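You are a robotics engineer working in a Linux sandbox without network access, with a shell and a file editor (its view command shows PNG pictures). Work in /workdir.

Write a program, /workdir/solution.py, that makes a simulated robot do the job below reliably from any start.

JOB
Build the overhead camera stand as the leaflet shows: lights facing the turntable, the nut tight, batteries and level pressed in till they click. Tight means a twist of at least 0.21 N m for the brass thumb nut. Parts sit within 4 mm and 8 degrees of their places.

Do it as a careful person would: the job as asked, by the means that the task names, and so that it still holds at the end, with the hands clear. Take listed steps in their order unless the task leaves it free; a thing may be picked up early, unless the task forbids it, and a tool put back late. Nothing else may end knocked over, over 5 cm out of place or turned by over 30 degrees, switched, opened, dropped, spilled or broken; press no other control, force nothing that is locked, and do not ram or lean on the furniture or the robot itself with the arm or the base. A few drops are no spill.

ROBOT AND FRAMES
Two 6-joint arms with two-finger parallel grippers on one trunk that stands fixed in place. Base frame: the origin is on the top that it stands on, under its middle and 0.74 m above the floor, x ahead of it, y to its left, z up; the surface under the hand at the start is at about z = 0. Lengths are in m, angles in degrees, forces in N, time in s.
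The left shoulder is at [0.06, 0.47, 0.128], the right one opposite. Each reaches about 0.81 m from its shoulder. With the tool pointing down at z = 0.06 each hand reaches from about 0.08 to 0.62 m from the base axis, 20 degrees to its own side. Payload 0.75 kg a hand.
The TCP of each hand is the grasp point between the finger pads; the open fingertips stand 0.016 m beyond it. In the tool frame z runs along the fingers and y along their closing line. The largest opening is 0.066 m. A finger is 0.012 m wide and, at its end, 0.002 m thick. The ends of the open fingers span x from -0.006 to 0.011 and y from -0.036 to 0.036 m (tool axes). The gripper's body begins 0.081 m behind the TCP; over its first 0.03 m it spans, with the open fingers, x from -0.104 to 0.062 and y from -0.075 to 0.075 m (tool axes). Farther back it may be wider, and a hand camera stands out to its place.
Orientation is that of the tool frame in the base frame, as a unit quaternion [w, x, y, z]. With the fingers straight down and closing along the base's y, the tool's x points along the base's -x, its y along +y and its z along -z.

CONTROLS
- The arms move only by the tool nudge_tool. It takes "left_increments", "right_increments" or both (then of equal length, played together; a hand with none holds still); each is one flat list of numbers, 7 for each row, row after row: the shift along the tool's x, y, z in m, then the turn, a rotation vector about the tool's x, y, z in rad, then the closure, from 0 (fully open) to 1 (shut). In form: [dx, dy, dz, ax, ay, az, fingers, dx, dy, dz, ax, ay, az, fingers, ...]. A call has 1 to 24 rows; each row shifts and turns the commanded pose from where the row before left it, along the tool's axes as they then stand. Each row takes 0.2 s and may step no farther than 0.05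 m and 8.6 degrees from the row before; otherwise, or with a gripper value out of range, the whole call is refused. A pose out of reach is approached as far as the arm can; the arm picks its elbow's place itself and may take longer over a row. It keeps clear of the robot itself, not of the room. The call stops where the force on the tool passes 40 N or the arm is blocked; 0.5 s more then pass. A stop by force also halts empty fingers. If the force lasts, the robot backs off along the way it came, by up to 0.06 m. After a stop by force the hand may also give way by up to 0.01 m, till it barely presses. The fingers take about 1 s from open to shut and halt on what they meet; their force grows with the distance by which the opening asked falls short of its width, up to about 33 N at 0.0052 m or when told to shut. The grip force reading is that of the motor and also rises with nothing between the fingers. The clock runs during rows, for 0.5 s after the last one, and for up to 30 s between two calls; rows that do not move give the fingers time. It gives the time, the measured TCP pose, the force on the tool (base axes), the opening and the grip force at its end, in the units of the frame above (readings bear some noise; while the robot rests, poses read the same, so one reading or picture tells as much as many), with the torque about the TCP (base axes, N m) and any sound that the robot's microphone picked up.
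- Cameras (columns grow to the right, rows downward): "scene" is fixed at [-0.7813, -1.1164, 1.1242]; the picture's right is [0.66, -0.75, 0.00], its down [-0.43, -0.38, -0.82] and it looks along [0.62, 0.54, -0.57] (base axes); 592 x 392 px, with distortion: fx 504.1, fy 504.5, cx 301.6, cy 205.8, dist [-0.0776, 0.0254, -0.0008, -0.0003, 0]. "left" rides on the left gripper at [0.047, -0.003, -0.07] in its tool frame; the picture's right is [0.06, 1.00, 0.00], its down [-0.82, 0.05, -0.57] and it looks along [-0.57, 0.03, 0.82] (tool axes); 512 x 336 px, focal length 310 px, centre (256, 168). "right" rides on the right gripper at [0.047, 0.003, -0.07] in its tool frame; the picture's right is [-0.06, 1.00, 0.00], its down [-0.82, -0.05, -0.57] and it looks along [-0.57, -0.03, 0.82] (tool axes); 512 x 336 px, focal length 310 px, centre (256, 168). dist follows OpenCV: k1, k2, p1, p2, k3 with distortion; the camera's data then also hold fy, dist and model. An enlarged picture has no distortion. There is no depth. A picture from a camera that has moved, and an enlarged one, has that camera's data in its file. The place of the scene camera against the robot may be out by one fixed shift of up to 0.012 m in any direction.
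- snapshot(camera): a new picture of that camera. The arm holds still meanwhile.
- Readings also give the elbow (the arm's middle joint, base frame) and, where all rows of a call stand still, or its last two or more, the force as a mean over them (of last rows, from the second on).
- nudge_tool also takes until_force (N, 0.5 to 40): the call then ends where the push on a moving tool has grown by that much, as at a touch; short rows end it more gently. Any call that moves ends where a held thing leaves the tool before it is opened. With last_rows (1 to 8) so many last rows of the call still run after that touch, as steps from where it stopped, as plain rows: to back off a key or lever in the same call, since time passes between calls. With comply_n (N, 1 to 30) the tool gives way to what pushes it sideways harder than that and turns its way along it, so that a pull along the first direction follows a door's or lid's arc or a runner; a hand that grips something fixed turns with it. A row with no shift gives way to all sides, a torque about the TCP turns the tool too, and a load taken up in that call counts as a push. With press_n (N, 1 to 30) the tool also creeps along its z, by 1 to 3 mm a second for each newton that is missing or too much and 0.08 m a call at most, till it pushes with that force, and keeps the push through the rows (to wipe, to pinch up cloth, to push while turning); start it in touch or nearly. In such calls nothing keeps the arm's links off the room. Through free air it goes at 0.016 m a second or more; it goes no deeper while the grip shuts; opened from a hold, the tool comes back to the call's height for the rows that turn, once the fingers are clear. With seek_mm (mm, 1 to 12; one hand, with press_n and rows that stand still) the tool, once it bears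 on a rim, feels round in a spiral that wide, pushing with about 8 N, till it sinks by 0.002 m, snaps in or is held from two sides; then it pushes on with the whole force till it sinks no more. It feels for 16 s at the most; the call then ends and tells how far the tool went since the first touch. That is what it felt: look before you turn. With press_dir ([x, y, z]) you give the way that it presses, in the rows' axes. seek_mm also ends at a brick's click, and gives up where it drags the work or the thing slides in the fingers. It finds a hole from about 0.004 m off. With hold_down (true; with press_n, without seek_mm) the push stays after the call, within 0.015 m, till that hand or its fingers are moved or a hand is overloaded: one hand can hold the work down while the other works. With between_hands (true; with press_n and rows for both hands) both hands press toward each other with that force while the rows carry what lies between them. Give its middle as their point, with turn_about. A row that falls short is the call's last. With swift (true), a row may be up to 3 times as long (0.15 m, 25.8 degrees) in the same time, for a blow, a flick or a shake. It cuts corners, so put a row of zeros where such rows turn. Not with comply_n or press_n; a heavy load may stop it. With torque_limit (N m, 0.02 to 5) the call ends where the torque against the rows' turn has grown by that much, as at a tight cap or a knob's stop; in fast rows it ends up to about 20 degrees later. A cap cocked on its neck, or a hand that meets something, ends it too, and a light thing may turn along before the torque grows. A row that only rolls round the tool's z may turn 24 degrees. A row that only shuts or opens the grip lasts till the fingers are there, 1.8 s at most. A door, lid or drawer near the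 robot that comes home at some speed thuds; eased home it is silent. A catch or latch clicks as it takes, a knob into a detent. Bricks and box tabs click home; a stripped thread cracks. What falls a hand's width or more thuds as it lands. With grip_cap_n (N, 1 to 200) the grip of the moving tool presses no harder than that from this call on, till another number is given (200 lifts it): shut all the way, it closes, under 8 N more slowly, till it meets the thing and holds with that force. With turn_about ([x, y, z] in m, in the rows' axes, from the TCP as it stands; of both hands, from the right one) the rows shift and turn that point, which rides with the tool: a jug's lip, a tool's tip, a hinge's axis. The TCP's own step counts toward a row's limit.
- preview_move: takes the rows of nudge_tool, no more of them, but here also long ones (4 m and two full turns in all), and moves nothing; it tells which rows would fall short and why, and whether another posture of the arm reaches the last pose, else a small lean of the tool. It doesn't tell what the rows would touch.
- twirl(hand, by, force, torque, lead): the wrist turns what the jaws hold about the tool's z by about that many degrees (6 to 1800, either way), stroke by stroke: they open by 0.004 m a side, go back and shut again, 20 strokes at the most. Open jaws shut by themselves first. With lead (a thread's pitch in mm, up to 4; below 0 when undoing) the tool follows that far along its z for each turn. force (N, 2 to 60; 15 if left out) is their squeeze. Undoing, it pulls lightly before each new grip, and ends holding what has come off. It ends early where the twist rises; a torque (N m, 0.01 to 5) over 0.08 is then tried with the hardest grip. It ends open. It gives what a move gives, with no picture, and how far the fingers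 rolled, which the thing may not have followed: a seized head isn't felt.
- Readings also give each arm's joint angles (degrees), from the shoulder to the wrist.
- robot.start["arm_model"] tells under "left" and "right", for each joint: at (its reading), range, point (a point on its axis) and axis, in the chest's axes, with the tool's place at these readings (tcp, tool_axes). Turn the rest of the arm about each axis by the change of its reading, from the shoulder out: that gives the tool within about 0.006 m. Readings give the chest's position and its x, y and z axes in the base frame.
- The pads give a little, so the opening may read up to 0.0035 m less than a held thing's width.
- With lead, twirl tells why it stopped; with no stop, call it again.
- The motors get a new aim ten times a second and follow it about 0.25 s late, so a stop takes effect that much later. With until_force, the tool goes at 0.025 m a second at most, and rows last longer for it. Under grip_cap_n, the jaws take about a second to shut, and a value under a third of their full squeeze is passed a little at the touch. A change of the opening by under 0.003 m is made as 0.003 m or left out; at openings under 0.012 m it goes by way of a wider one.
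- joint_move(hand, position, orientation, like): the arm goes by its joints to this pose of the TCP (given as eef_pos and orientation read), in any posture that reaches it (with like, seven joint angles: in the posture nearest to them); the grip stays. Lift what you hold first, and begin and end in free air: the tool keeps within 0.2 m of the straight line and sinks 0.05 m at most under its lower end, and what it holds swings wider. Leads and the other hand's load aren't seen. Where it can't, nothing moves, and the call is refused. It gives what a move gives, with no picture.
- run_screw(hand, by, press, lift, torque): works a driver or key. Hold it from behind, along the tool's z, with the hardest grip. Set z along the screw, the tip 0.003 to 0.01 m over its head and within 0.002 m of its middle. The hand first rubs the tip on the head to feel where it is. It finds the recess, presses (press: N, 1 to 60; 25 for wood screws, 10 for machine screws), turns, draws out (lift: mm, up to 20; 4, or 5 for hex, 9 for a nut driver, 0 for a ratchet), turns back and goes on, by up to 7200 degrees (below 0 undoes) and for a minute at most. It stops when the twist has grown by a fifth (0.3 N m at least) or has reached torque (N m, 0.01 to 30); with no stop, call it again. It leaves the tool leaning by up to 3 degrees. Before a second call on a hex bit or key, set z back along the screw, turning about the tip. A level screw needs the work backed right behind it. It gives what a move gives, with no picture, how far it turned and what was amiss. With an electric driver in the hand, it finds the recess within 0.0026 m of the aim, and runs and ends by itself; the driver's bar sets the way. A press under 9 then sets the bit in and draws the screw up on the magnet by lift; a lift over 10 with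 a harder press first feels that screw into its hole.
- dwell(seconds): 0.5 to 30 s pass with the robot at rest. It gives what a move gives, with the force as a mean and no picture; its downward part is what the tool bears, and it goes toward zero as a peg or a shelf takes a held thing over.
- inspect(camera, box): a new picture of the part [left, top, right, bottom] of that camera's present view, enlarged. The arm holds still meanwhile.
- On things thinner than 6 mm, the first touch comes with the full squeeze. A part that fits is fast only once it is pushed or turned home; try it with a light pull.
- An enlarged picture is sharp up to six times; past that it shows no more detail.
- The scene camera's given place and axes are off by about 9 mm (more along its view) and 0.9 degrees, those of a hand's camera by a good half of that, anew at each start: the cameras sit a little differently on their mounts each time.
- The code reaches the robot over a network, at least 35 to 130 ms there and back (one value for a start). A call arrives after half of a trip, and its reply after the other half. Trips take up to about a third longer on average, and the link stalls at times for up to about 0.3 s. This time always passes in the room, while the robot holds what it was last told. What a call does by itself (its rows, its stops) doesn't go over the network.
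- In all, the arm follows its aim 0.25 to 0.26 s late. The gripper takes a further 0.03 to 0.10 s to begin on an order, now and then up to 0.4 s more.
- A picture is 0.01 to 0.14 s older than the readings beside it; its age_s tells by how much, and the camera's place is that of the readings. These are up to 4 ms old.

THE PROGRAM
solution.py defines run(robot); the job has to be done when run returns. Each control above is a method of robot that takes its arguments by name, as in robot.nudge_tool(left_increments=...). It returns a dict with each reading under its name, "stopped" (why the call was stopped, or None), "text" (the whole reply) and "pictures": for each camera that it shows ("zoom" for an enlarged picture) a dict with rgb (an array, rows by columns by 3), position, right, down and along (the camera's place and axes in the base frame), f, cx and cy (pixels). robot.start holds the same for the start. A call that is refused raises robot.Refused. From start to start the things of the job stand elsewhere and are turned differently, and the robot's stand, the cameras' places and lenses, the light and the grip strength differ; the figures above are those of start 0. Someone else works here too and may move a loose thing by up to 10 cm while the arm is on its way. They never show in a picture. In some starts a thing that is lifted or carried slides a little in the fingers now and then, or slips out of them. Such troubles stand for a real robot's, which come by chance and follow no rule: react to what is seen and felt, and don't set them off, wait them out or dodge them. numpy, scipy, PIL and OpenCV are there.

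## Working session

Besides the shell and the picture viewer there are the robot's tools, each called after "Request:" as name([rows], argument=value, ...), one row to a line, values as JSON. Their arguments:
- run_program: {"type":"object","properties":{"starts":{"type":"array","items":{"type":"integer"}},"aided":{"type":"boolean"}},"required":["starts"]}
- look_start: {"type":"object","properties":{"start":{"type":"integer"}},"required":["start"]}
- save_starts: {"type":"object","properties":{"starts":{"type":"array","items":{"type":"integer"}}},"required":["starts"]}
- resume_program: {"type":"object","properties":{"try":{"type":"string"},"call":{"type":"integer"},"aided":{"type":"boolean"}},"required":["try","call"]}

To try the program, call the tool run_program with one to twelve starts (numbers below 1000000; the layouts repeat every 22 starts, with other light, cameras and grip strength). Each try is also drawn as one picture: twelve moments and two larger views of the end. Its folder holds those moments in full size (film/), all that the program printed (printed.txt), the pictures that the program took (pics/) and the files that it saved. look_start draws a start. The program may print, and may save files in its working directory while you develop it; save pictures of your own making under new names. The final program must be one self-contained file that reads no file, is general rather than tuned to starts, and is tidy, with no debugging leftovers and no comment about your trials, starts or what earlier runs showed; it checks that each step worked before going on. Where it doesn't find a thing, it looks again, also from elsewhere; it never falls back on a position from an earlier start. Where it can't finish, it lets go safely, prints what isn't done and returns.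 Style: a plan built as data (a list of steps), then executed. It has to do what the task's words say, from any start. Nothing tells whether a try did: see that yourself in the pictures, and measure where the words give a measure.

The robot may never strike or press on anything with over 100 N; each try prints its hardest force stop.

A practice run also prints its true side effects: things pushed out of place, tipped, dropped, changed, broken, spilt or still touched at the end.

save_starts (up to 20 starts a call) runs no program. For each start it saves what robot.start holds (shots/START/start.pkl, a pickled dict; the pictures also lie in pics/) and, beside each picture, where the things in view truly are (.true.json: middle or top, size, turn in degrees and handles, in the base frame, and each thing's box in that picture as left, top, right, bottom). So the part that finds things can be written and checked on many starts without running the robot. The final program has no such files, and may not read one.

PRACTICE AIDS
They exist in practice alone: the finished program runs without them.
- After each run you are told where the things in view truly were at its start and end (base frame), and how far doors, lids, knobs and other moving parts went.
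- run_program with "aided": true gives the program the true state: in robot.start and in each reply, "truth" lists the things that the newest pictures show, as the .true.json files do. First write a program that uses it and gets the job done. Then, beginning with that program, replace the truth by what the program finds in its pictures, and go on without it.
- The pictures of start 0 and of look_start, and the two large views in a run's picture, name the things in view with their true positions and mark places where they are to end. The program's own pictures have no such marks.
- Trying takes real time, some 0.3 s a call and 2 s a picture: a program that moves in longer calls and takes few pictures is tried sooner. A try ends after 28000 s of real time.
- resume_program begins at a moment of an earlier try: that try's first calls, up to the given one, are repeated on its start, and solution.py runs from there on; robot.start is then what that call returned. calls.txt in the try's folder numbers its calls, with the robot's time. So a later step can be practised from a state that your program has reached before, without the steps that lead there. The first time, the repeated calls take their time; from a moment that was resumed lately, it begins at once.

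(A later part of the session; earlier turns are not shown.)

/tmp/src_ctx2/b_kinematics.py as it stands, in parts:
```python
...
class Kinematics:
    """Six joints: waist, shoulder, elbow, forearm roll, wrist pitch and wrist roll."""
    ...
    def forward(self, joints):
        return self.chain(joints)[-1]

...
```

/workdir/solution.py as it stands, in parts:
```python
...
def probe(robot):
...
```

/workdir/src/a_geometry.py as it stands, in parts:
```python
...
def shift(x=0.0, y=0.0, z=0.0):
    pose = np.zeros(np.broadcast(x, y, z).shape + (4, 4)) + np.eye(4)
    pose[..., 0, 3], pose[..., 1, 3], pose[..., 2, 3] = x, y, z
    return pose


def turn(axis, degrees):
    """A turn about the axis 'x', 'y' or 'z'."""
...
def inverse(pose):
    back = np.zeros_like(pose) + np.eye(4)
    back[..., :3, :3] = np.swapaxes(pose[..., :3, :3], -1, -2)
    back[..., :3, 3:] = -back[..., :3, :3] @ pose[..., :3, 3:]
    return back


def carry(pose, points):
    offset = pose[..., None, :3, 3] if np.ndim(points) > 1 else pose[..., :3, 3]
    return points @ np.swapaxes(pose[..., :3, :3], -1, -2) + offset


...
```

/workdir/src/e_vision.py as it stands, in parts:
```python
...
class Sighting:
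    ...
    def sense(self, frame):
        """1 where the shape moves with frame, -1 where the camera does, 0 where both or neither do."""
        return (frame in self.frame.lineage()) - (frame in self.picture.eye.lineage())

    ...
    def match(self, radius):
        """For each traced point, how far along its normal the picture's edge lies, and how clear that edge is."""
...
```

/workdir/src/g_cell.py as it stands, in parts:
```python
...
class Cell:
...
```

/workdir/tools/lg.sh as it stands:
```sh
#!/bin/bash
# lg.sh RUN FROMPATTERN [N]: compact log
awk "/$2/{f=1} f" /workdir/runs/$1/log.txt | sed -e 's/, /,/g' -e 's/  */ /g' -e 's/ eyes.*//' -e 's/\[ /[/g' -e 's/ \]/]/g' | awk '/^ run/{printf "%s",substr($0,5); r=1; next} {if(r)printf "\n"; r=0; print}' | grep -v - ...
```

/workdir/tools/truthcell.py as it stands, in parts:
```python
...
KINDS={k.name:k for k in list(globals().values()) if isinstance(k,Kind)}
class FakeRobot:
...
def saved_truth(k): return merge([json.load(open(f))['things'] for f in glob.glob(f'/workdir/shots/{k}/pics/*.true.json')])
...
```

```bash
cd /workdir; cat > /tmp/p4.py <<'E'
import sys; sys.path.insert(0,'/workdir/tools')
from truthcell import *
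out,start=pickle.load(open('runs/028_start11/probe.pkl','rb'))
cell=Cell(FakeRobot(start)); L,R=cell.arms
rows=pickle.load(open('/tmp/rows.pkl','rb'))
ok=np.array([r[5][k] for r in rows[:120] for k in range(r[2]) if r[5][k][2]>120])
bad=np.array([r[5][r[2]] for r in rows[:120] if r[1]=='body'])
def local(J):
    P=R.kinematics.forward(J); W=shift(*R.kinematics.shoulder[:2])@turn('z',J[:,0]*R.kinematics.sense[0]); return inverse(W)@P
for j,P in zip(bad,local(bad)): print(j.round(0),'tcp',P[:3,3].round(0),'z',P[:3,2].round(1),'x',P[:3,0].round(1))
print(len(ok))
# fit: clearance to a cylinder (radius 0) of hand clouds
def feats(J):
    P=local(J); 
    fing=np.concatenate([carry(P@shift(y=s*33),c.points) for s in FINGERS for c in FINGER_CLOUDS[s]],1); hand=np.concatenate([carry(P,c.points) for c in HAND_CLOUDS],1)
    return fing,hand
fo,ho=feats(ok); fb,hb=feats(bad)
def d(p,z0,z1): return np.hypot(np.hypot(p[...,0],p[...,1]),p[...,2]-np.clip(p[...,2],z0,z1)).min(1)
best=[]
for z0 in range(0,140,20):
  for z1 in range(z0,220,20):
    for extra in (-30,-15,0,15,30):
      a=np.minimum(d(fo,z0,z1),d(ho,z0,z1)+extra); b=np.minimum(d(fb,z0,z1),d(hb,z0,z1)+extra)
      best.append(((a<b.max()).sum(),z0,z1,extra,b.max().round(),np.percentile(b,[10,50]).round()))
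for b in sorted(best,key=lambda b:b[0])[:8]: print(b)
E
OMP_NUM_THREADS=1 python3 /tmp/p4.py
```

```text
[131. -14. 144. -11.  69. 121.] tcp [151. -35.  54.] z [-0.3 -0.2 -0.9] x [ 0.4  0.9 -0.3]
[ -88.  -23.  145.    1.  101. -128.] tcp [ 55.   2. 123.] z [-0.7  0.  -0.7] x [ 0.4 -0.8 -0.4]
[ 17. -30. 150.  11.  72. -39.] tcp [123.  35.  75.] z [-0.2  0.2 -1. ] x [-0.8 -0.6  0.1]
[115. -13. 140.  -6.  86. -59.] tcp [123. -21.  87.] z [-0.5 -0.1 -0.8] x [-0.4 -0.9  0.4]
[ 134.   15.  143.  -28.   87. -116.] tcp [ 91. -92.  47.] z [-0.8 -0.5 -0.4] x [ 0.6 -0.8 -0.2]
[ -33.   21.  134.   21.   87. -120.] tcp [124.  72.  26.] z [-0.8  0.4 -0.4] x [-0.1 -0.8 -0.6]
[113.  -2. 143.  32.  75. -29.] tcp [141. 103.  53.] z [-0.5  0.5 -0.7] x [-0.9 -0.3  0.4]
[ 38. -14. 143.   9.  87. -52.] tcp [105.  31.  86.] z [-0.6  0.2 -0.8] x [-0.6 -0.8  0.3]
[ -15.  -25.  147.  -14.   87. -114.] tcp [ 87. -47.  97.] z [-0.5 -0.2 -0.8] x [ 0.5 -0.9 -0. ]
[ 102.  -45.  150.    5.   68. -112.] tcp [142.  16. 104.] z [ 0.1  0.1 -1. ] x [ 0.3 -0.9 -0. ]
[-104.   17.  149.   38.   74.  -78.] tcp [ 85. 118.  16.] z [-0.7  0.6 -0.4] x [-0.7 -0.7  0. ]
[-60. -37. 155.  -1.  61. -19.] tcp [138.  -2.  64.] z [ 0. -0. -1.] x [-0.9 -0.3 -0. ]
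[ 83.  15. 135.   7.  85. 141.] tcp [123.  24.  30.] z [-0.8  0.1 -0.6] x [ 0.5  0.6 -0.6]
[106.  -1. 142.  29.  86.  66.] tcp [118.  96.  75.] z [-0.6  0.5 -0.6] x [0.1 0.8 0.6]
[ -47.    4.  146.   32.   65. -155.] tcp [139.  95.  13.] z [-0.4  0.5 -0.8] x [ 0.5 -0.6 -0.7]
[-115.   -3.  152.  -43.   62.   56.] tcp [ 141. -121.   27.] z [-0.3 -0.6 -0.7] x [-0.9  0.4  0. ]
[ 29. -11. 144.   2.  66. -77.] tcp [155.   7.  40.] z [-0.3  0.  -0.9] x [-0.2 -1.   0. ]
[-46. -29. 146.  -5.  92.  26.] tcp [ 76. -17. 107.] z [-0.5 -0.1 -0.9] x [-0.8  0.4  0.4]
[-10.   4. 137. -23.  88.  -8.] tcp [130. -79.  69.] z [-0.7 -0.4 -0.6] x [-0.6 -0.1  0.8]
[ 53. -60. 149.  -3.  97.   8.] tcp [ 51. -10. 138.] z [-0.1 -0.1 -1. ] x [-1.   0.1  0.1]
[ 86.  18. 143.  43.  84. 118.] tcp [113. 135.  44.] z [-0.7  0.7 -0.3] x [ 0.7  0.6 -0.2]
[-118.   -8.  139.  -23.   80.   58.] tcp [153. -77.  77.] z [-0.5 -0.4 -0.8] x [-0.7  0.7  0. ]
[-67.  -3. 138.  12. 100. -85.] tcp [ 97.  40. 107.] z [-0.8  0.2 -0.6] x [-0.2 -1.  -0.1]
[-25. -21. 149.  15.  65.  72.] tcp [147.  47.  55.] z [-0.2  0.2 -1. ] x [-0.1  1.   0.3]
[-57. -27. 145.  16.  81.  31.] tcp [123.  55. 102.] z [-0.3  0.3 -0.9] x [-0.7  0.5  0.4]
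[-64. -27. 147.  14.  77. -70.] tcp [122.  47.  87.] z [-0.3  0.2 -0.9] x [-0.4 -0.9 -0.1]
[  75.  -24.  143.   13.   83. -163.] tcp [125.  45. 103.] z [-0.4  0.2 -0.9] x [ 0.9 -0.3 -0.4]
[-21. -46. 154.  17.  74.  88.] tcp [107.  55.  95.] z [-0.   0.3 -1. ] x [0.  1.  0.3]
[ -3.  14. 133. -21.  93. -57.] tcp [133. -71.  60.] z [-0.8 -0.4 -0.5] x [-0.  -0.8  0.6]
[122. -31. 153.  23.  54. 100.] tcp [171.  65.  70.] z [ 0.1  0.3 -0.9] x [0.4 0.9 0.3]
[ -63.  -65.  149.   -4.   94. -142.] tcp [ 60. -15. 141.] z [ 0.  -0.1 -1. ] x [ 0.8 -0.6  0.1]
[ 92.  -7. 143.  20.  90. -61.] tcp [100.  70.  88.] z [-0.7  0.3 -0.7] x [-0.6 -0.8  0.1]
[ 27.   2. 138.  -3.  80. -13.] tcp [138.  -9.  44.] z [-0.6 -0.  -0.8] x [-0.7 -0.2  0.6]
[114. -23. 156. -37.  48. -26.] tcp [174. -88.  44.] z [ 0.1 -0.4 -0.9] x [-0.6 -0.7  0.3]
1874
(np.int64(254), 0, 60, -30, np.float64(127.0), array([75., 94.]))
(np.int64(254), 20, 60, -30, np.float64(127.0), array([75., 94.]))
(np.int64(254), 40, 60, -30, np.float64(127.0), array([75., 94.]))
(np.int64(254), 60, 60, -30, np.float64(127.0), array([75., 94.]))
(np.int64(256), 0, 80, -30, np.float64(118.0), array([62., 86.]))
(np.int64(256), 20, 80, -30, np.float64(118.0), array([62., 86.]))
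(np.int64(256), 40, 80, -30, np.float64(118.0), array([62., 86.]))
(np.int64(256), 60, 80, -30, np.float64(118.0), array([62., 86.]))
```

```bash
cd /workdir; cat >> /tmp/p4.py <<'E'
print('---- box')
def feats(J):
    P=shift(*-R.kinematics.shoulder[:2])@R.kinematics.forward(J)
    fing=np.concatenate([carry(P@shift(y=s*33),c.points[::3]) for s in FINGERS for c in FINGER_CLOUDS[s]],1); hand=np.concatenate([carry(P,c.points[::3]) for c in HAND_CLOUDS[:4]],1)
    return np.concatenate([fing,hand],1).astype(np.float32)
ok=ok[ok[:,2]>128]
fo=feats(ok); fb=feats(bad)
def d(p,a,b,h):
    q=np.stack([p[...,0]-a,np.abs(p[...,1])-b,p[...,2]-h],-1); return np.where(q.max(-1)<0,q.max(-1),np.linalg.norm(np.maximum(q,0),axis=-1)).min(1)
best=[]
for a in (60,80,100,120):
  for b in (60,80,100,120):
    for h in (20,50,75,100):
      x=d(fo,a,b,h); y=d(fb,a,b,h); best.append(((x<y.max()).sum(),a,b,h,y.max().round(),np.percentile(y,[10,50]).round(),x.min().round()))
for b in sorted(best,key=lambda b:b[0])[:8]: print(b)
E
OMP_NUM_THREADS=1 python3 /tmp/p4.py | sed -n '/---- box/,$p'
```

```text
---- box
(np.int64(104), 60, 60, 75, np.float32(51.0), array([ 9., 30.]), np.float32(5.0))
(np.int64(133), 80, 80, 100, np.float32(28.0), array([-15.,   3.]), np.float32(-15.0))
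(np.int64(149), 80, 60, 75, np.float32(51.0), array([ 9., 17.]), np.float32(5.0))
(np.int64(155), 60, 60, 100, np.float32(48.0), array([ 1., 22.]), np.float32(-3.0))
(np.int64(157), 60, 80, 75, np.float32(50.0), array([ 8., 22.]), np.float32(-15.0))
(np.int64(183), 60, 60, 50, np.float32(76.0), array([29., 38.]), np.float32(5.0))
(np.int64(197), 100, 80, 100, np.float32(28.0), array([-15.,  -6.]), np.float32(-15.0))
(np.int64(198), 80, 100, 100, np.float32(26.0), array([-17.,  -2.]), np.float32(-35.0))
```

```bash
cd /workdir; ls shots | tr '\n' ' '; cat > /tmp/p5.py <<'E'
import sys; sys.path.insert(0,'/workdir/tools')
from truthcell import *
for k in range(20):
    T=saved_truth(k)
    if not T: continue
    s=pickle.load(open(f'/workdir/shots/{k}/start.pkl','rb')); sh=[Kinematics(s,h).shoulder for h in('left','right')]
    o=[]
    for t in T:
        c=np.array(t['centre'])*1000; r=min(np.linalg.norm((c-x)[:2]) for x in sh)
        if r<215 and t['name'] in KINDS: o.append('%s %.0f (%.0f,%.0f)'%(t['name'].split()[-1],r,c[0],c[1]))
    print(k,sh[0].round(),o)
E
OMP_NUM_THREADS=1 python3 /tmp/p5.py
```

```text
0 1 10 11 12 13 14 15 16 17 18 19 2 3 4 5 6 7 8 9 0 [ 60. 470. 128.] ['turntable 181 (75,-290)', 'post 170 (200,373)']
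1 [ 60. 470. 128.] ['light 205 (183,306)']
2 [ 60. 470. 128.] ['diffuser 182 (224,-391)', 'nut 208 (266,-497)']
3 [ 60. 470. 128.] ['turntable 177 (179,-339)', 'post 206 (223,344)']
4 [ 60. 470. 128.] ['post 186 (170,620)', 'battery 157 (211,514)']
5 [ 60. 470. 128.] []
6 [ 60. 470. 128.] ['column 204 (261,434)', 'post 149 (207,445)']
7 [ 60. 470. 128.] ['column 197 (257,477)', 'post 142 (202,480)', 'diffuser 177 (210,-376)', 'nut 202 (100,-272)']
8 [ 60. 470. 128.] ['arm 211 (173,291)']
9 [ 60. 470. 128.] ['turntable 209 (175,-295)', 'diffuser 143 (198,-434)', 'diffuser 185 (242,-434)', 'battery 178 (148,315)']
10 [ 60. 470. 128.] ['column 197 (201,333)', 'post 173 (147,320)', 'diffuser 202 (258,-431)', 'battery 175 (233,494)']
11 [ 60. 470. 128.] ['arm 203 (89,269)', 'post 198 (236,379)', 'light 209 (171,293)', 'nut 166 (37,-306)']
12 [ 60. 470. 128.] ['light 191 (62,279)']
13 [ 60. 470. 128.] ['light 177 (173,334)']
14 [ 60. 470. 128.] ['nut 195 (243,-403)', 'battery 197 (110,279)']
15 [ 60. 470. 128.] ['light 164 (208,541)', 'diffuser 213 (198,-308)']
16 [ 60. 470. 128.] ['light 166 (225,487)', 'light 148 (104,329)', 'nut 185 (92,-288)', 'battery 137 (57,607)']
17 [ 60. 470. 128.] ['post 161 (210,530)']
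18 [ 60. 470. 128.] ['turntable 197 (233,-375)', 'diffuser 154 (203,-526)', 'diffuser 197 (246,-535)']
19 [ 60. 470. 128.] ['post 209 (206,320)', 'diffuser 197 (242,-545)']
```

```bash
cd /workdir; tools/lg.sh 028_start7 "## column" 48 200 | grep -v -E "^ \[|checkpoint"; tools/lg.sh 028_start9 "## arm" 44 220 | grep -v -E "checkpoint"
```

```text
## column real 234 cpu 40 mem 230
 take camera column left to seat tilt 15 pad [0. 0. 142.] call 66
 see 1 3.0s post 0.85/88 d[0.1,0.5,-0.0,0.4,-0.4,0.7] post 0.90/83 d[-0.5,-0.8,-0.0,0.2,0.6,-0.4] block 0.95/624 d[1.6,1.1,-0.1,0.1,0.0,-0.0] column 0.86/367 d[0.4,0.1,-0.1,0.2,-0.3,1.1]
 see 2 1.7s post 0.85/107 d[0.2,0.1,-0.0,0.1,-0.1,0.1] post 0.89/103 d[-0.1,0.2,-0.0,0.0,0.2,-0.8] block 0.93/663 d[0.1,0.2,-0.0,0.0,-0.0,0.1] column 0.88/446 d[-0.0,0.4,-0.2,0.1,0.0,-0.0]
 took gap 19.400000000000002
 see 3 2.6s base 0.92/2436 d[0.4,0.3,0.0,-0.0,-0.0,-0.2] column 0.84/1366 d[-0.3,-0.4,-0.2,-0.1,-0.2,-0.3]
 look call 91 off [-0.7 -1. 57.9 0.3 -0.4 -0.1] F [5.5,-6.2,0.2] gap 19.4
 see 4 2.8s base 0.92/2625 d[-0.0,-0.2,0.0,0.0,-0.0,-0.0] column 0.83/1251 d[-0.1,0.0,-0.2,-0.0,-0.0,-0.2]
 look call 103 off [-0.4 -0.3 43. -0.2 0.3 -0.5] F [5.4,-6.2,-0.2] gap 19.4
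 wiggle call 108 off [-0.4 -0.2 10.8 -0.2 0.2 0.1] F [6.8,-7.0,0.0] gap 19.4
 lower call 110 off [-1. -0. -2.3 -0.1 0.2 -0.2] F [5.1,-5.2,3.1] gap 19.4
 see 5 2.9s base 0.92/3096 d[0.0,-0.0,-0.1,-0.0,0.0,0.0] column 0.84/894 d[-0.0,-0.5,-7.1,-0.1,-0.2,-1.5]
 look call 117 off [-0. -0.5 -7.1 -0.1 -0.2 -1.5] F [0.9,0.4,-2.6] gap 31.4
 TROUBLE the column didn't stay in its seat < work carry_out
## column real 369 cpu 53 mem 231
 take camera column left to seat tilt 30 pad [0. 0. 142.] call 118
 see 6 1.5s base 0.95/454 d[0.3,0.1,0.0,0.0,0.0,-0.0] column 0.89/516 d[-0.2,0.2,6.0,0.1,0.1,1.3]
 see 7 0.9s base 0.95/475 d[-0.2,-0.0,0.0,0.0,-0.0,-0.0] column 0.87/582 d[-0.4,-0.1,0.3,0.0,-0.0,0.4]
 took gap 19.400000000000002
 see 8 2.7s base 0.88/2423 d[-0.1,0.2,0.0,-0.0,-0.0,0.1] column 0.81/1808 d[0.4,1.1,1.2,0.4,-0.7,0.1]
 look call 141 off [-1.5 0.4 61.6 0.5 -0.4 0.1] F [2.2,-3.4,-1.5] gap 19.4
 wiggle call 150 off [-0.2 -0.8 39.9 -0.3 0.4 0.1] F [6.4,-6.0,0.4] gap 19.4
 see 9 3.6s base 0.91/2885 d[0.0,-0.1,-0.0,-0.0,0.0,-0.0] column 0.87/1781 d[1.5,0.4,0.1,0.2,-0.7,-0.4]
 look call 154 off [-0.4 -0.6 40.2 0.1 -0.2 -0.7] F [2.7,-3.7,-2.8] gap 19.4
 lower call 160 off [2.6 0.3 0.6 -0.1 -0.4 -0.2] F [0.6,0.8,10.7] gap 19.4
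 see 10 2.7s base 0.91/2856 d[-0.1,-0.1,0.0,0.0,-0.0,0.1] column 0.86/1090 d[-0.1,-0.1,-2.5,-0.1,-0.0,-0.0]
 look call 167 off [-0.1 -0.1 -2.2 -0.1 -0. -0.] F [0.2,0.4,-3.5] gap 31.4
 TROUBLE the column didn't stay in its seat < work carry_out
## column real 486 cpu 64 mem 231
 take camera column left to seat tilt 15 pad [0. 0. 110.] call 168
 see 11 1.6s base 0.94/558 d[-0.3,0.0,-0.0,-0.0,-0.0,0.1] column 0.90/696 d[-0.1,-0.3,-0.8,-0.2,0.9,-0.2]
 ! 175 nudge_tool stopped in row 6 (left hand): the force on the tool changed by as much as was asked; the commanded pose now lies on the row's line,as far along as the tool got left joints allow a tu
 TROUBLE the left arm was stopped (stopped in row 6 (left hand): the force on the tool changed by as much as was asked; the commanded pose now lies on the row's line,as far along as the tool got) < wo
## arm real 575 cpu 81 mem 232
 take camera arm left to table tilt 15 pad [-0. 31. 8.] call 178
 see 12 0.8s arm 0.90/1176 d[-0.2,0.4,-0.1,0.2,0.1,-0.0]
 [-0.6 0.2 -4.1] [-0.1 -0.5 0.3]
 see 13 1.0s arm 0.90/1552 d[0.2,0.1,0.0,-0.0,0.0,0.1]
 [1.2 -0.1 -0.6]
 took gap 29.2
 see 14 1.6s arm 0.89/1588 d[0.1,-0.1,0.9,-2.1,0.1,0.2]
 [0.2 2.1 -3.7] [-0.1 0.6 -1.2]
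 [-0.4 0. 3.4]
 see 15 1.0s arm 0.91/1124 d[0.1,0.0,0.0,0.0,0.0,0.2]
 take camera arm right to seat tilt 15 pad [0. 65. 8.] call 203
 see 16 0.8s arm 0.92/1092 d[-0.7,0.8,-0.1,0.1,0.0,-0.0]
 [-0.9 0.2 0.1]
 see 17 0.8s arm 0.88/1586 d[-0.0,0.2,0.1,-0.1,0.0,0.0]
 ! 214 nudge_tool stopped in row 11 (right hand): the force on the tool changed by as much as was asked; the commanded pose now lies on the row's line,as far along as the tool got right joints allow a turn about the tool
 TROUBLE the right arm was stopped (stopped in row 11 (right hand): the force on the tool changed by as much as was asked; the commanded pose now lies on the row's line,as far along as the tool got) < work carry_out put_
## arm real 660 cpu 88 mem 232
 take camera arm right to seat tilt 15 pad [0. 65. 8.] call 216
 see 18 0.8s arm 0.37/1321 d[-0.1,-1.5,0.0,-0.0,0.1,1.0]
 see 19 0.8s arm 0.38/1316 d[0.0,0.1,0.1,-0.1,0.0,-0.0]
 TROUBLE the camera arm is not where it was < work carry_out put_in bring take confirm
 see 20 1.7s arm 0.30/2657 d[-1.7,-6.3,-0.4,0.4,-0.0,-1.5]
 see 21 1.7s arm 0.31/2644 d[0.3,-0.5,-0.0,0.0,-0.1,1.3]
 find camera arm [78. -143. 9.] call 223
 locate 1 camera arm [80. -120. 12.] True
 FOUND [75. -89. 9.] up [-0. -0. 1.] true [0.6 -0.7 -0.] tilt 0 yaw 1.0
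## arm real 696 cpu 96 mem 233
 take camera arm right to seat tilt 15 pad [0. 65. 8.] call 234
 see 22 0.9s arm 0.92/1270 d[-0.4,0.7,0.2,0.0,0.1,-0.1] nut 0.82/165 d[0.7,-0.2,-0.6,-0.0,-0.0,1.4]
 [-1.4 -1.3 -2.8] [0.5 -0.2 -1.3]
 see 23 2.1s arm 0.89/1615 d[-0.3,-0.2,0.1,-0.1,0.1,-0.0] nut 0.87/39 d[-0.1,-0.4,0.0,-0.0,-0.0,0.4]
 [0. -0.7 -0.6]
 took gap 29.2
 [-1.2 0.2 -3.2] [-0.1 0.1 -1.2]
 see 24 5.2s arm 0.86/3755 d[0.4,0.6,0.5,0.1,-0.2,-0.1] base 0.93/926 d[0.1,-0.5,0.3,-0.0,-0.0,0.1] column 0.84/898 d[0.6,-0.8,1.0,-0.5,-0.6,1.0]
 look call 257 off [-1.2 -0.3 32.8 -0.2 -0.6 -1.2] F [3.3,7.8,1.1] gap 29.2
 [-0.7 1. -0.7] [1.5 -0.4 0.1] [0.4 0.2 0.3]
 [-0.2 0.6 -0.2]
 see 25 4.5s arm 0.88/3702 d[-0.1,-0.3,-2.0,-1.5,0.0,-0.1] base 0.94/600 d[-0.0,-0.0,0.0,0.0,-0.0,-0.0] column 0.82/791 d[-0.0,0.2,0.1,-0.1,0.2,1.3]
```

```bash
cd /workdir; ls runs | sed 's/_start.*//' | sort | uniq -c | tail -8 | tr '\n' ' '; for d in runs/027_* runs/028_*; do echo "$d takes $(grep -c ' take ' $d/log.txt) $(grep TROUBLE $d/log.txt | cut -c11-60 | sort | uniq -c | tr -s ' ' | tr '\n' ';')"; done; for d in runs/025_* runs/024_* ; do echo "$d takes $(grep -c ' take ' $d/log.txt)"; tail -3 $d/log.txt | cut -c1-200; done
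```

```text
      1 021       1 022       1 023       1 024       3 025      10 026       4 027       9 028 runs/027_start0 takes 11  12 the left battery isn't down in its seat < work car;
runs/027_start1 takes 13  12 the left battery isn't down in its seat < work car;
runs/027_start3 takes 16  1 the right arm was stopped (out of reach) < work ca; 12 the right battery isn't down in its seat < work ca;
runs/027_start5 takes 16  12 the left battery isn't down in its seat < work car; 1 the panel light is not where it was < work carry_o; 1 the right arm was stopped (stopped in row 12 (righ;
runs/028_start0 takes 6 
runs/028_start1 takes 6  1 the arm didn't stay in its seat < work carry_out;
runs/028_start11 takes 0 
runs/028_start2 takes 8  1 the panel light is not where it was < work carry_o;
runs/028_start4 takes 7  12 the bubble level doesn't go in < work carry_out pu;
runs/028_start6 takes 5 
runs/028_start7 takes 9  2 the column didn't stay in its seat < work carry_ou; 1 the left arm was stopped (stopped in row 6 (left h;
runs/028_start8 takes 9  1 the left battery didn't stay in its seat < work ca;
runs/028_start9 takes 11  1 the camera arm is not where it was < work carry_ou; 1 the column didn't stay in its seat < work carry_ou; 1 the right arm was stopped (stopped in row 11 (righ;
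runs/025_start10 takes 4
    raise Trouble(f"the {self.hand} arm was stopped ({stopped})")
core.Trouble: the right arm was stopped (stopped in row 4 (right hand): the held thing left the tool; the commanded pose is now the measured one)

runs/025_start3 takes 2
    raise Trouble(f"the {self.hand} arm was stopped ({stopped})")
core.Trouble: the left arm was stopped (stopped in row 7 (left hand): the held thing left the tool; the commanded pose is now the measured one)

runs/025_start6 takes 2
    raise Trouble(f"the {self.hand} arm was stopped ({stopped})")
core.Trouble: the left arm was stopped (out of reach)

runs/024_start3 takes 1
    raise Trouble(f"the {self.hand} arm was stopped ({stopped})")
core.Trouble: the left arm was stopped (stopped in row 2 (left hand): the held thing left the tool; the commanded pose is now the measured one)
```

```bash
cd /workdir; for d in 024_start3 025_start3 025_start10; do echo == $d; grep -E "take |took|left the tool|^##" runs/$d/log.txt | cut -c1-150; done; grep -l "left the tool" runs/*/log.txt | tr '\n' ' '
```

```text
== 024_start3
  take brass thumb nut right to seat tilt 15 pad [ 0.  0. 10.] call 159
  took gap 26.5
   ! 455 nudge_tool stopped in row 2 (left hand): the held thing left the tool; the commanded pose is now the measured one left joints allow a turn ab
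core.Trouble: the left arm was stopped (stopped in row 2 (left hand): the held thing left the tool; the commanded pose is now the measured one)
== 025_start3
## column 145.0
  take camera column left to seat tilt 15 pad [  0.   0. 142.] call 72
  took gap 19.5
## arm 219.1
  take camera arm left to seat tilt 15 pad [-0. 31.  8.] call 115
   ! 130 nudge_tool stopped in row 7 (left hand): the held thing left the tool; the commanded pose is now the measured one left joints allow a turn ab
    log('  take',th.name,m.arm.hand,'to',m.to,'tilt %.0f'%(180-lean(th.world()@m.grip)),'pad',carry(m.grip,PAD).round(0),'call',cell.robot.n); _take(c
core.Trouble: the left arm was stopped (stopped in row 7 (left hand): the held thing left the tool; the commanded pose is now the measured one)
== 025_start10
## column 144.8
  take camera column left to seat tilt 45 pad [  0.   0. 142.] call 72
  took gap 19.599999999999998
## arm 256.7
  take camera arm left to table tilt 0 pad [-0. 64.  8.] call 136
  took gap 29.2
  take camera arm right to seat tilt 15 pad [ 0. 65.  8.] call 160
  took gap 29.2
## nut 408.2
  take brass thumb nut right to seat tilt 30 pad [ 0.  0. 10.] call 231
  took gap 26.3
   ! 246 nudge_tool stopped in row 4 (right hand): the held thing left the tool; the commanded pose is now the measured one right joints allow a turn 
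core.Trouble: the right arm was stopped (stopped in row 4 (right hand): the held thing left the tool; the commanded pose is now the measured one)
runs/009_start11/log.txt runs/012_start11/log.txt runs/013_start0/log.txt runs/024_start3/log.txt runs/025_start10/log.txt runs/025_start3/log.txt 
```

```bash
cd /workdir; cat > /tmp/s1.py <<'E'
import re,glob,collections,numpy as np
D=collections.defaultdict(list)
for f in glob.glob('/workdir/runs/02[78]_*/log.txt'):
    name=None; phase=None
    for l in open(f):
        m=re.match(r'\s+take (.*) (left|right) to',l)
        if m: name=m.group(1).split()[-1]; phase='take'
        if 'took gap' in l: phase='held'
        if 'lower call' in l: phase='released'
        if 'TROUBLE' in l or 'BUILT' in l: name=None
        if name and re.match(r'\s+see',l):
            v=[(float(a),int(b)) for a,b in re.findall(name+r' ([\d.]+)/(\d+)',l)]
            if v: D[name,phase].append(max(v,key=lambda x:x[1])[0])
for k in sorted(D): print(k,len(D[k]),np.sort(D[k])[:7],np.median(D[k]))
E
python3 /tmp/s1.py
```

```text
('arm', 'held') 15 [0.74 0.77 0.78 0.79 0.81 0.84 0.85] 0.86
('arm', 'released') 6 [0.9  0.91 0.91 0.91 0.92 0.92] 0.91
('arm', 'take') 18 [0.37 0.38 0.83 0.87 0.87 0.88 0.89] 0.9
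('battery', 'held') 34 [0.67 0.73 0.74 0.76 0.77 0.78 0.78] 0.83
('battery', 'released') 20 [0.66 0.66 0.73 0.77 0.8  0.83 0.84] 0.88
('battery', 'take') 28 [0.82 0.85 0.87 0.87 0.88 0.88 0.88] 0.93
('camera', 'held') 12 [0.71 0.74 0.75 0.78 0.78 0.8  0.82] 0.81
('camera', 'released') 5 [0.71 0.89 0.89 0.89 0.92] 0.89
('camera', 'take') 10 [0.88 0.89 0.89 0.91 0.93 0.95 0.95] 0.94
('card', 'held') 35 [0.68 0.69 0.7  0.71 0.72 0.72 0.73] 0.84
('card', 'released') 14 [0.79 0.81 0.82 0.83 0.86 0.87 0.88] 0.885
('card', 'take') 30 [0.86 0.87 0.88 0.88 0.89 0.9  0.9 ] 0.92
('column', 'held') 19 [0.81 0.81 0.82 0.83 0.83 0.83 0.84] 0.85
('column', 'released') 8 [0.77 0.82 0.83 0.84 0.86 0.86 0.88] 0.85
('column', 'take') 17 [0.85 0.85 0.86 0.86 0.87 0.87 0.88] 0.89
('diffuser', 'held') 28 [0.71 0.73 0.78 0.79 0.79 0.8  0.8 ] 0.83
('diffuser', 'released') 11 [0.81 0.84 0.84 0.85 0.86 0.86 0.87] 0.86
('diffuser', 'take') 26 [0.61 0.62 0.65 0.65 0.65 0.69 0.76] 0.84
('level', 'held') 21 [0.69 0.7  0.71 0.71 0.73 0.75 0.76] 0.79
('level', 'released') 8 [0.87 0.89 0.91 0.93 0.94 0.95 0.96] 0.935
('level', 'take') 12 [0.85 0.88 0.88 0.89 0.89 0.9  0.9 ] 0.9
('light', 'held') 36 [0.61 0.62 0.63 0.63 0.63 0.64 0.66] 0.7
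('light', 'released') 11 [0.78 0.79 0.8  0.81 0.81 0.81 0.81] 0.81
('light', 'take') 38 [0.27 0.27 0.32 0.33 0.7  0.73 0.74] 0.795
('nut', 'held') 13 [0.6  0.68 0.68 0.68 0.68 0.69 0.69] 0.69
('nut', 'released') 55 [0.65 0.66 0.67 0.67 0.67 0.68 0.68] 0.73
('nut', 'take') 12 [0.63 0.73 0.77 0.91 0.92 0.94 0.94] 0.94
('post', 'held') 33 [0.64 0.65 0.66 0.67 0.72 0.73 0.73] 0.79
('post', 'released') 10 [0.74 0.81 0.83 0.83 0.85 0.85 0.87] 0.85
('post', 'take') 22 [0.66 0.68 0.7  0.71 0.77 0.78 0.83] 0.885
('turntable', 'held') 10 [0.83 0.86 0.88 0.89 0.91 0.91 0.93] 0.91
('turntable', 'released') 4 [0.92 0.92 0.93 0.94] 0.925
('turntable', 'take') 8 [0.87 0.89 0.9  0.91 0.91 0.91 0.91] 0.91
```

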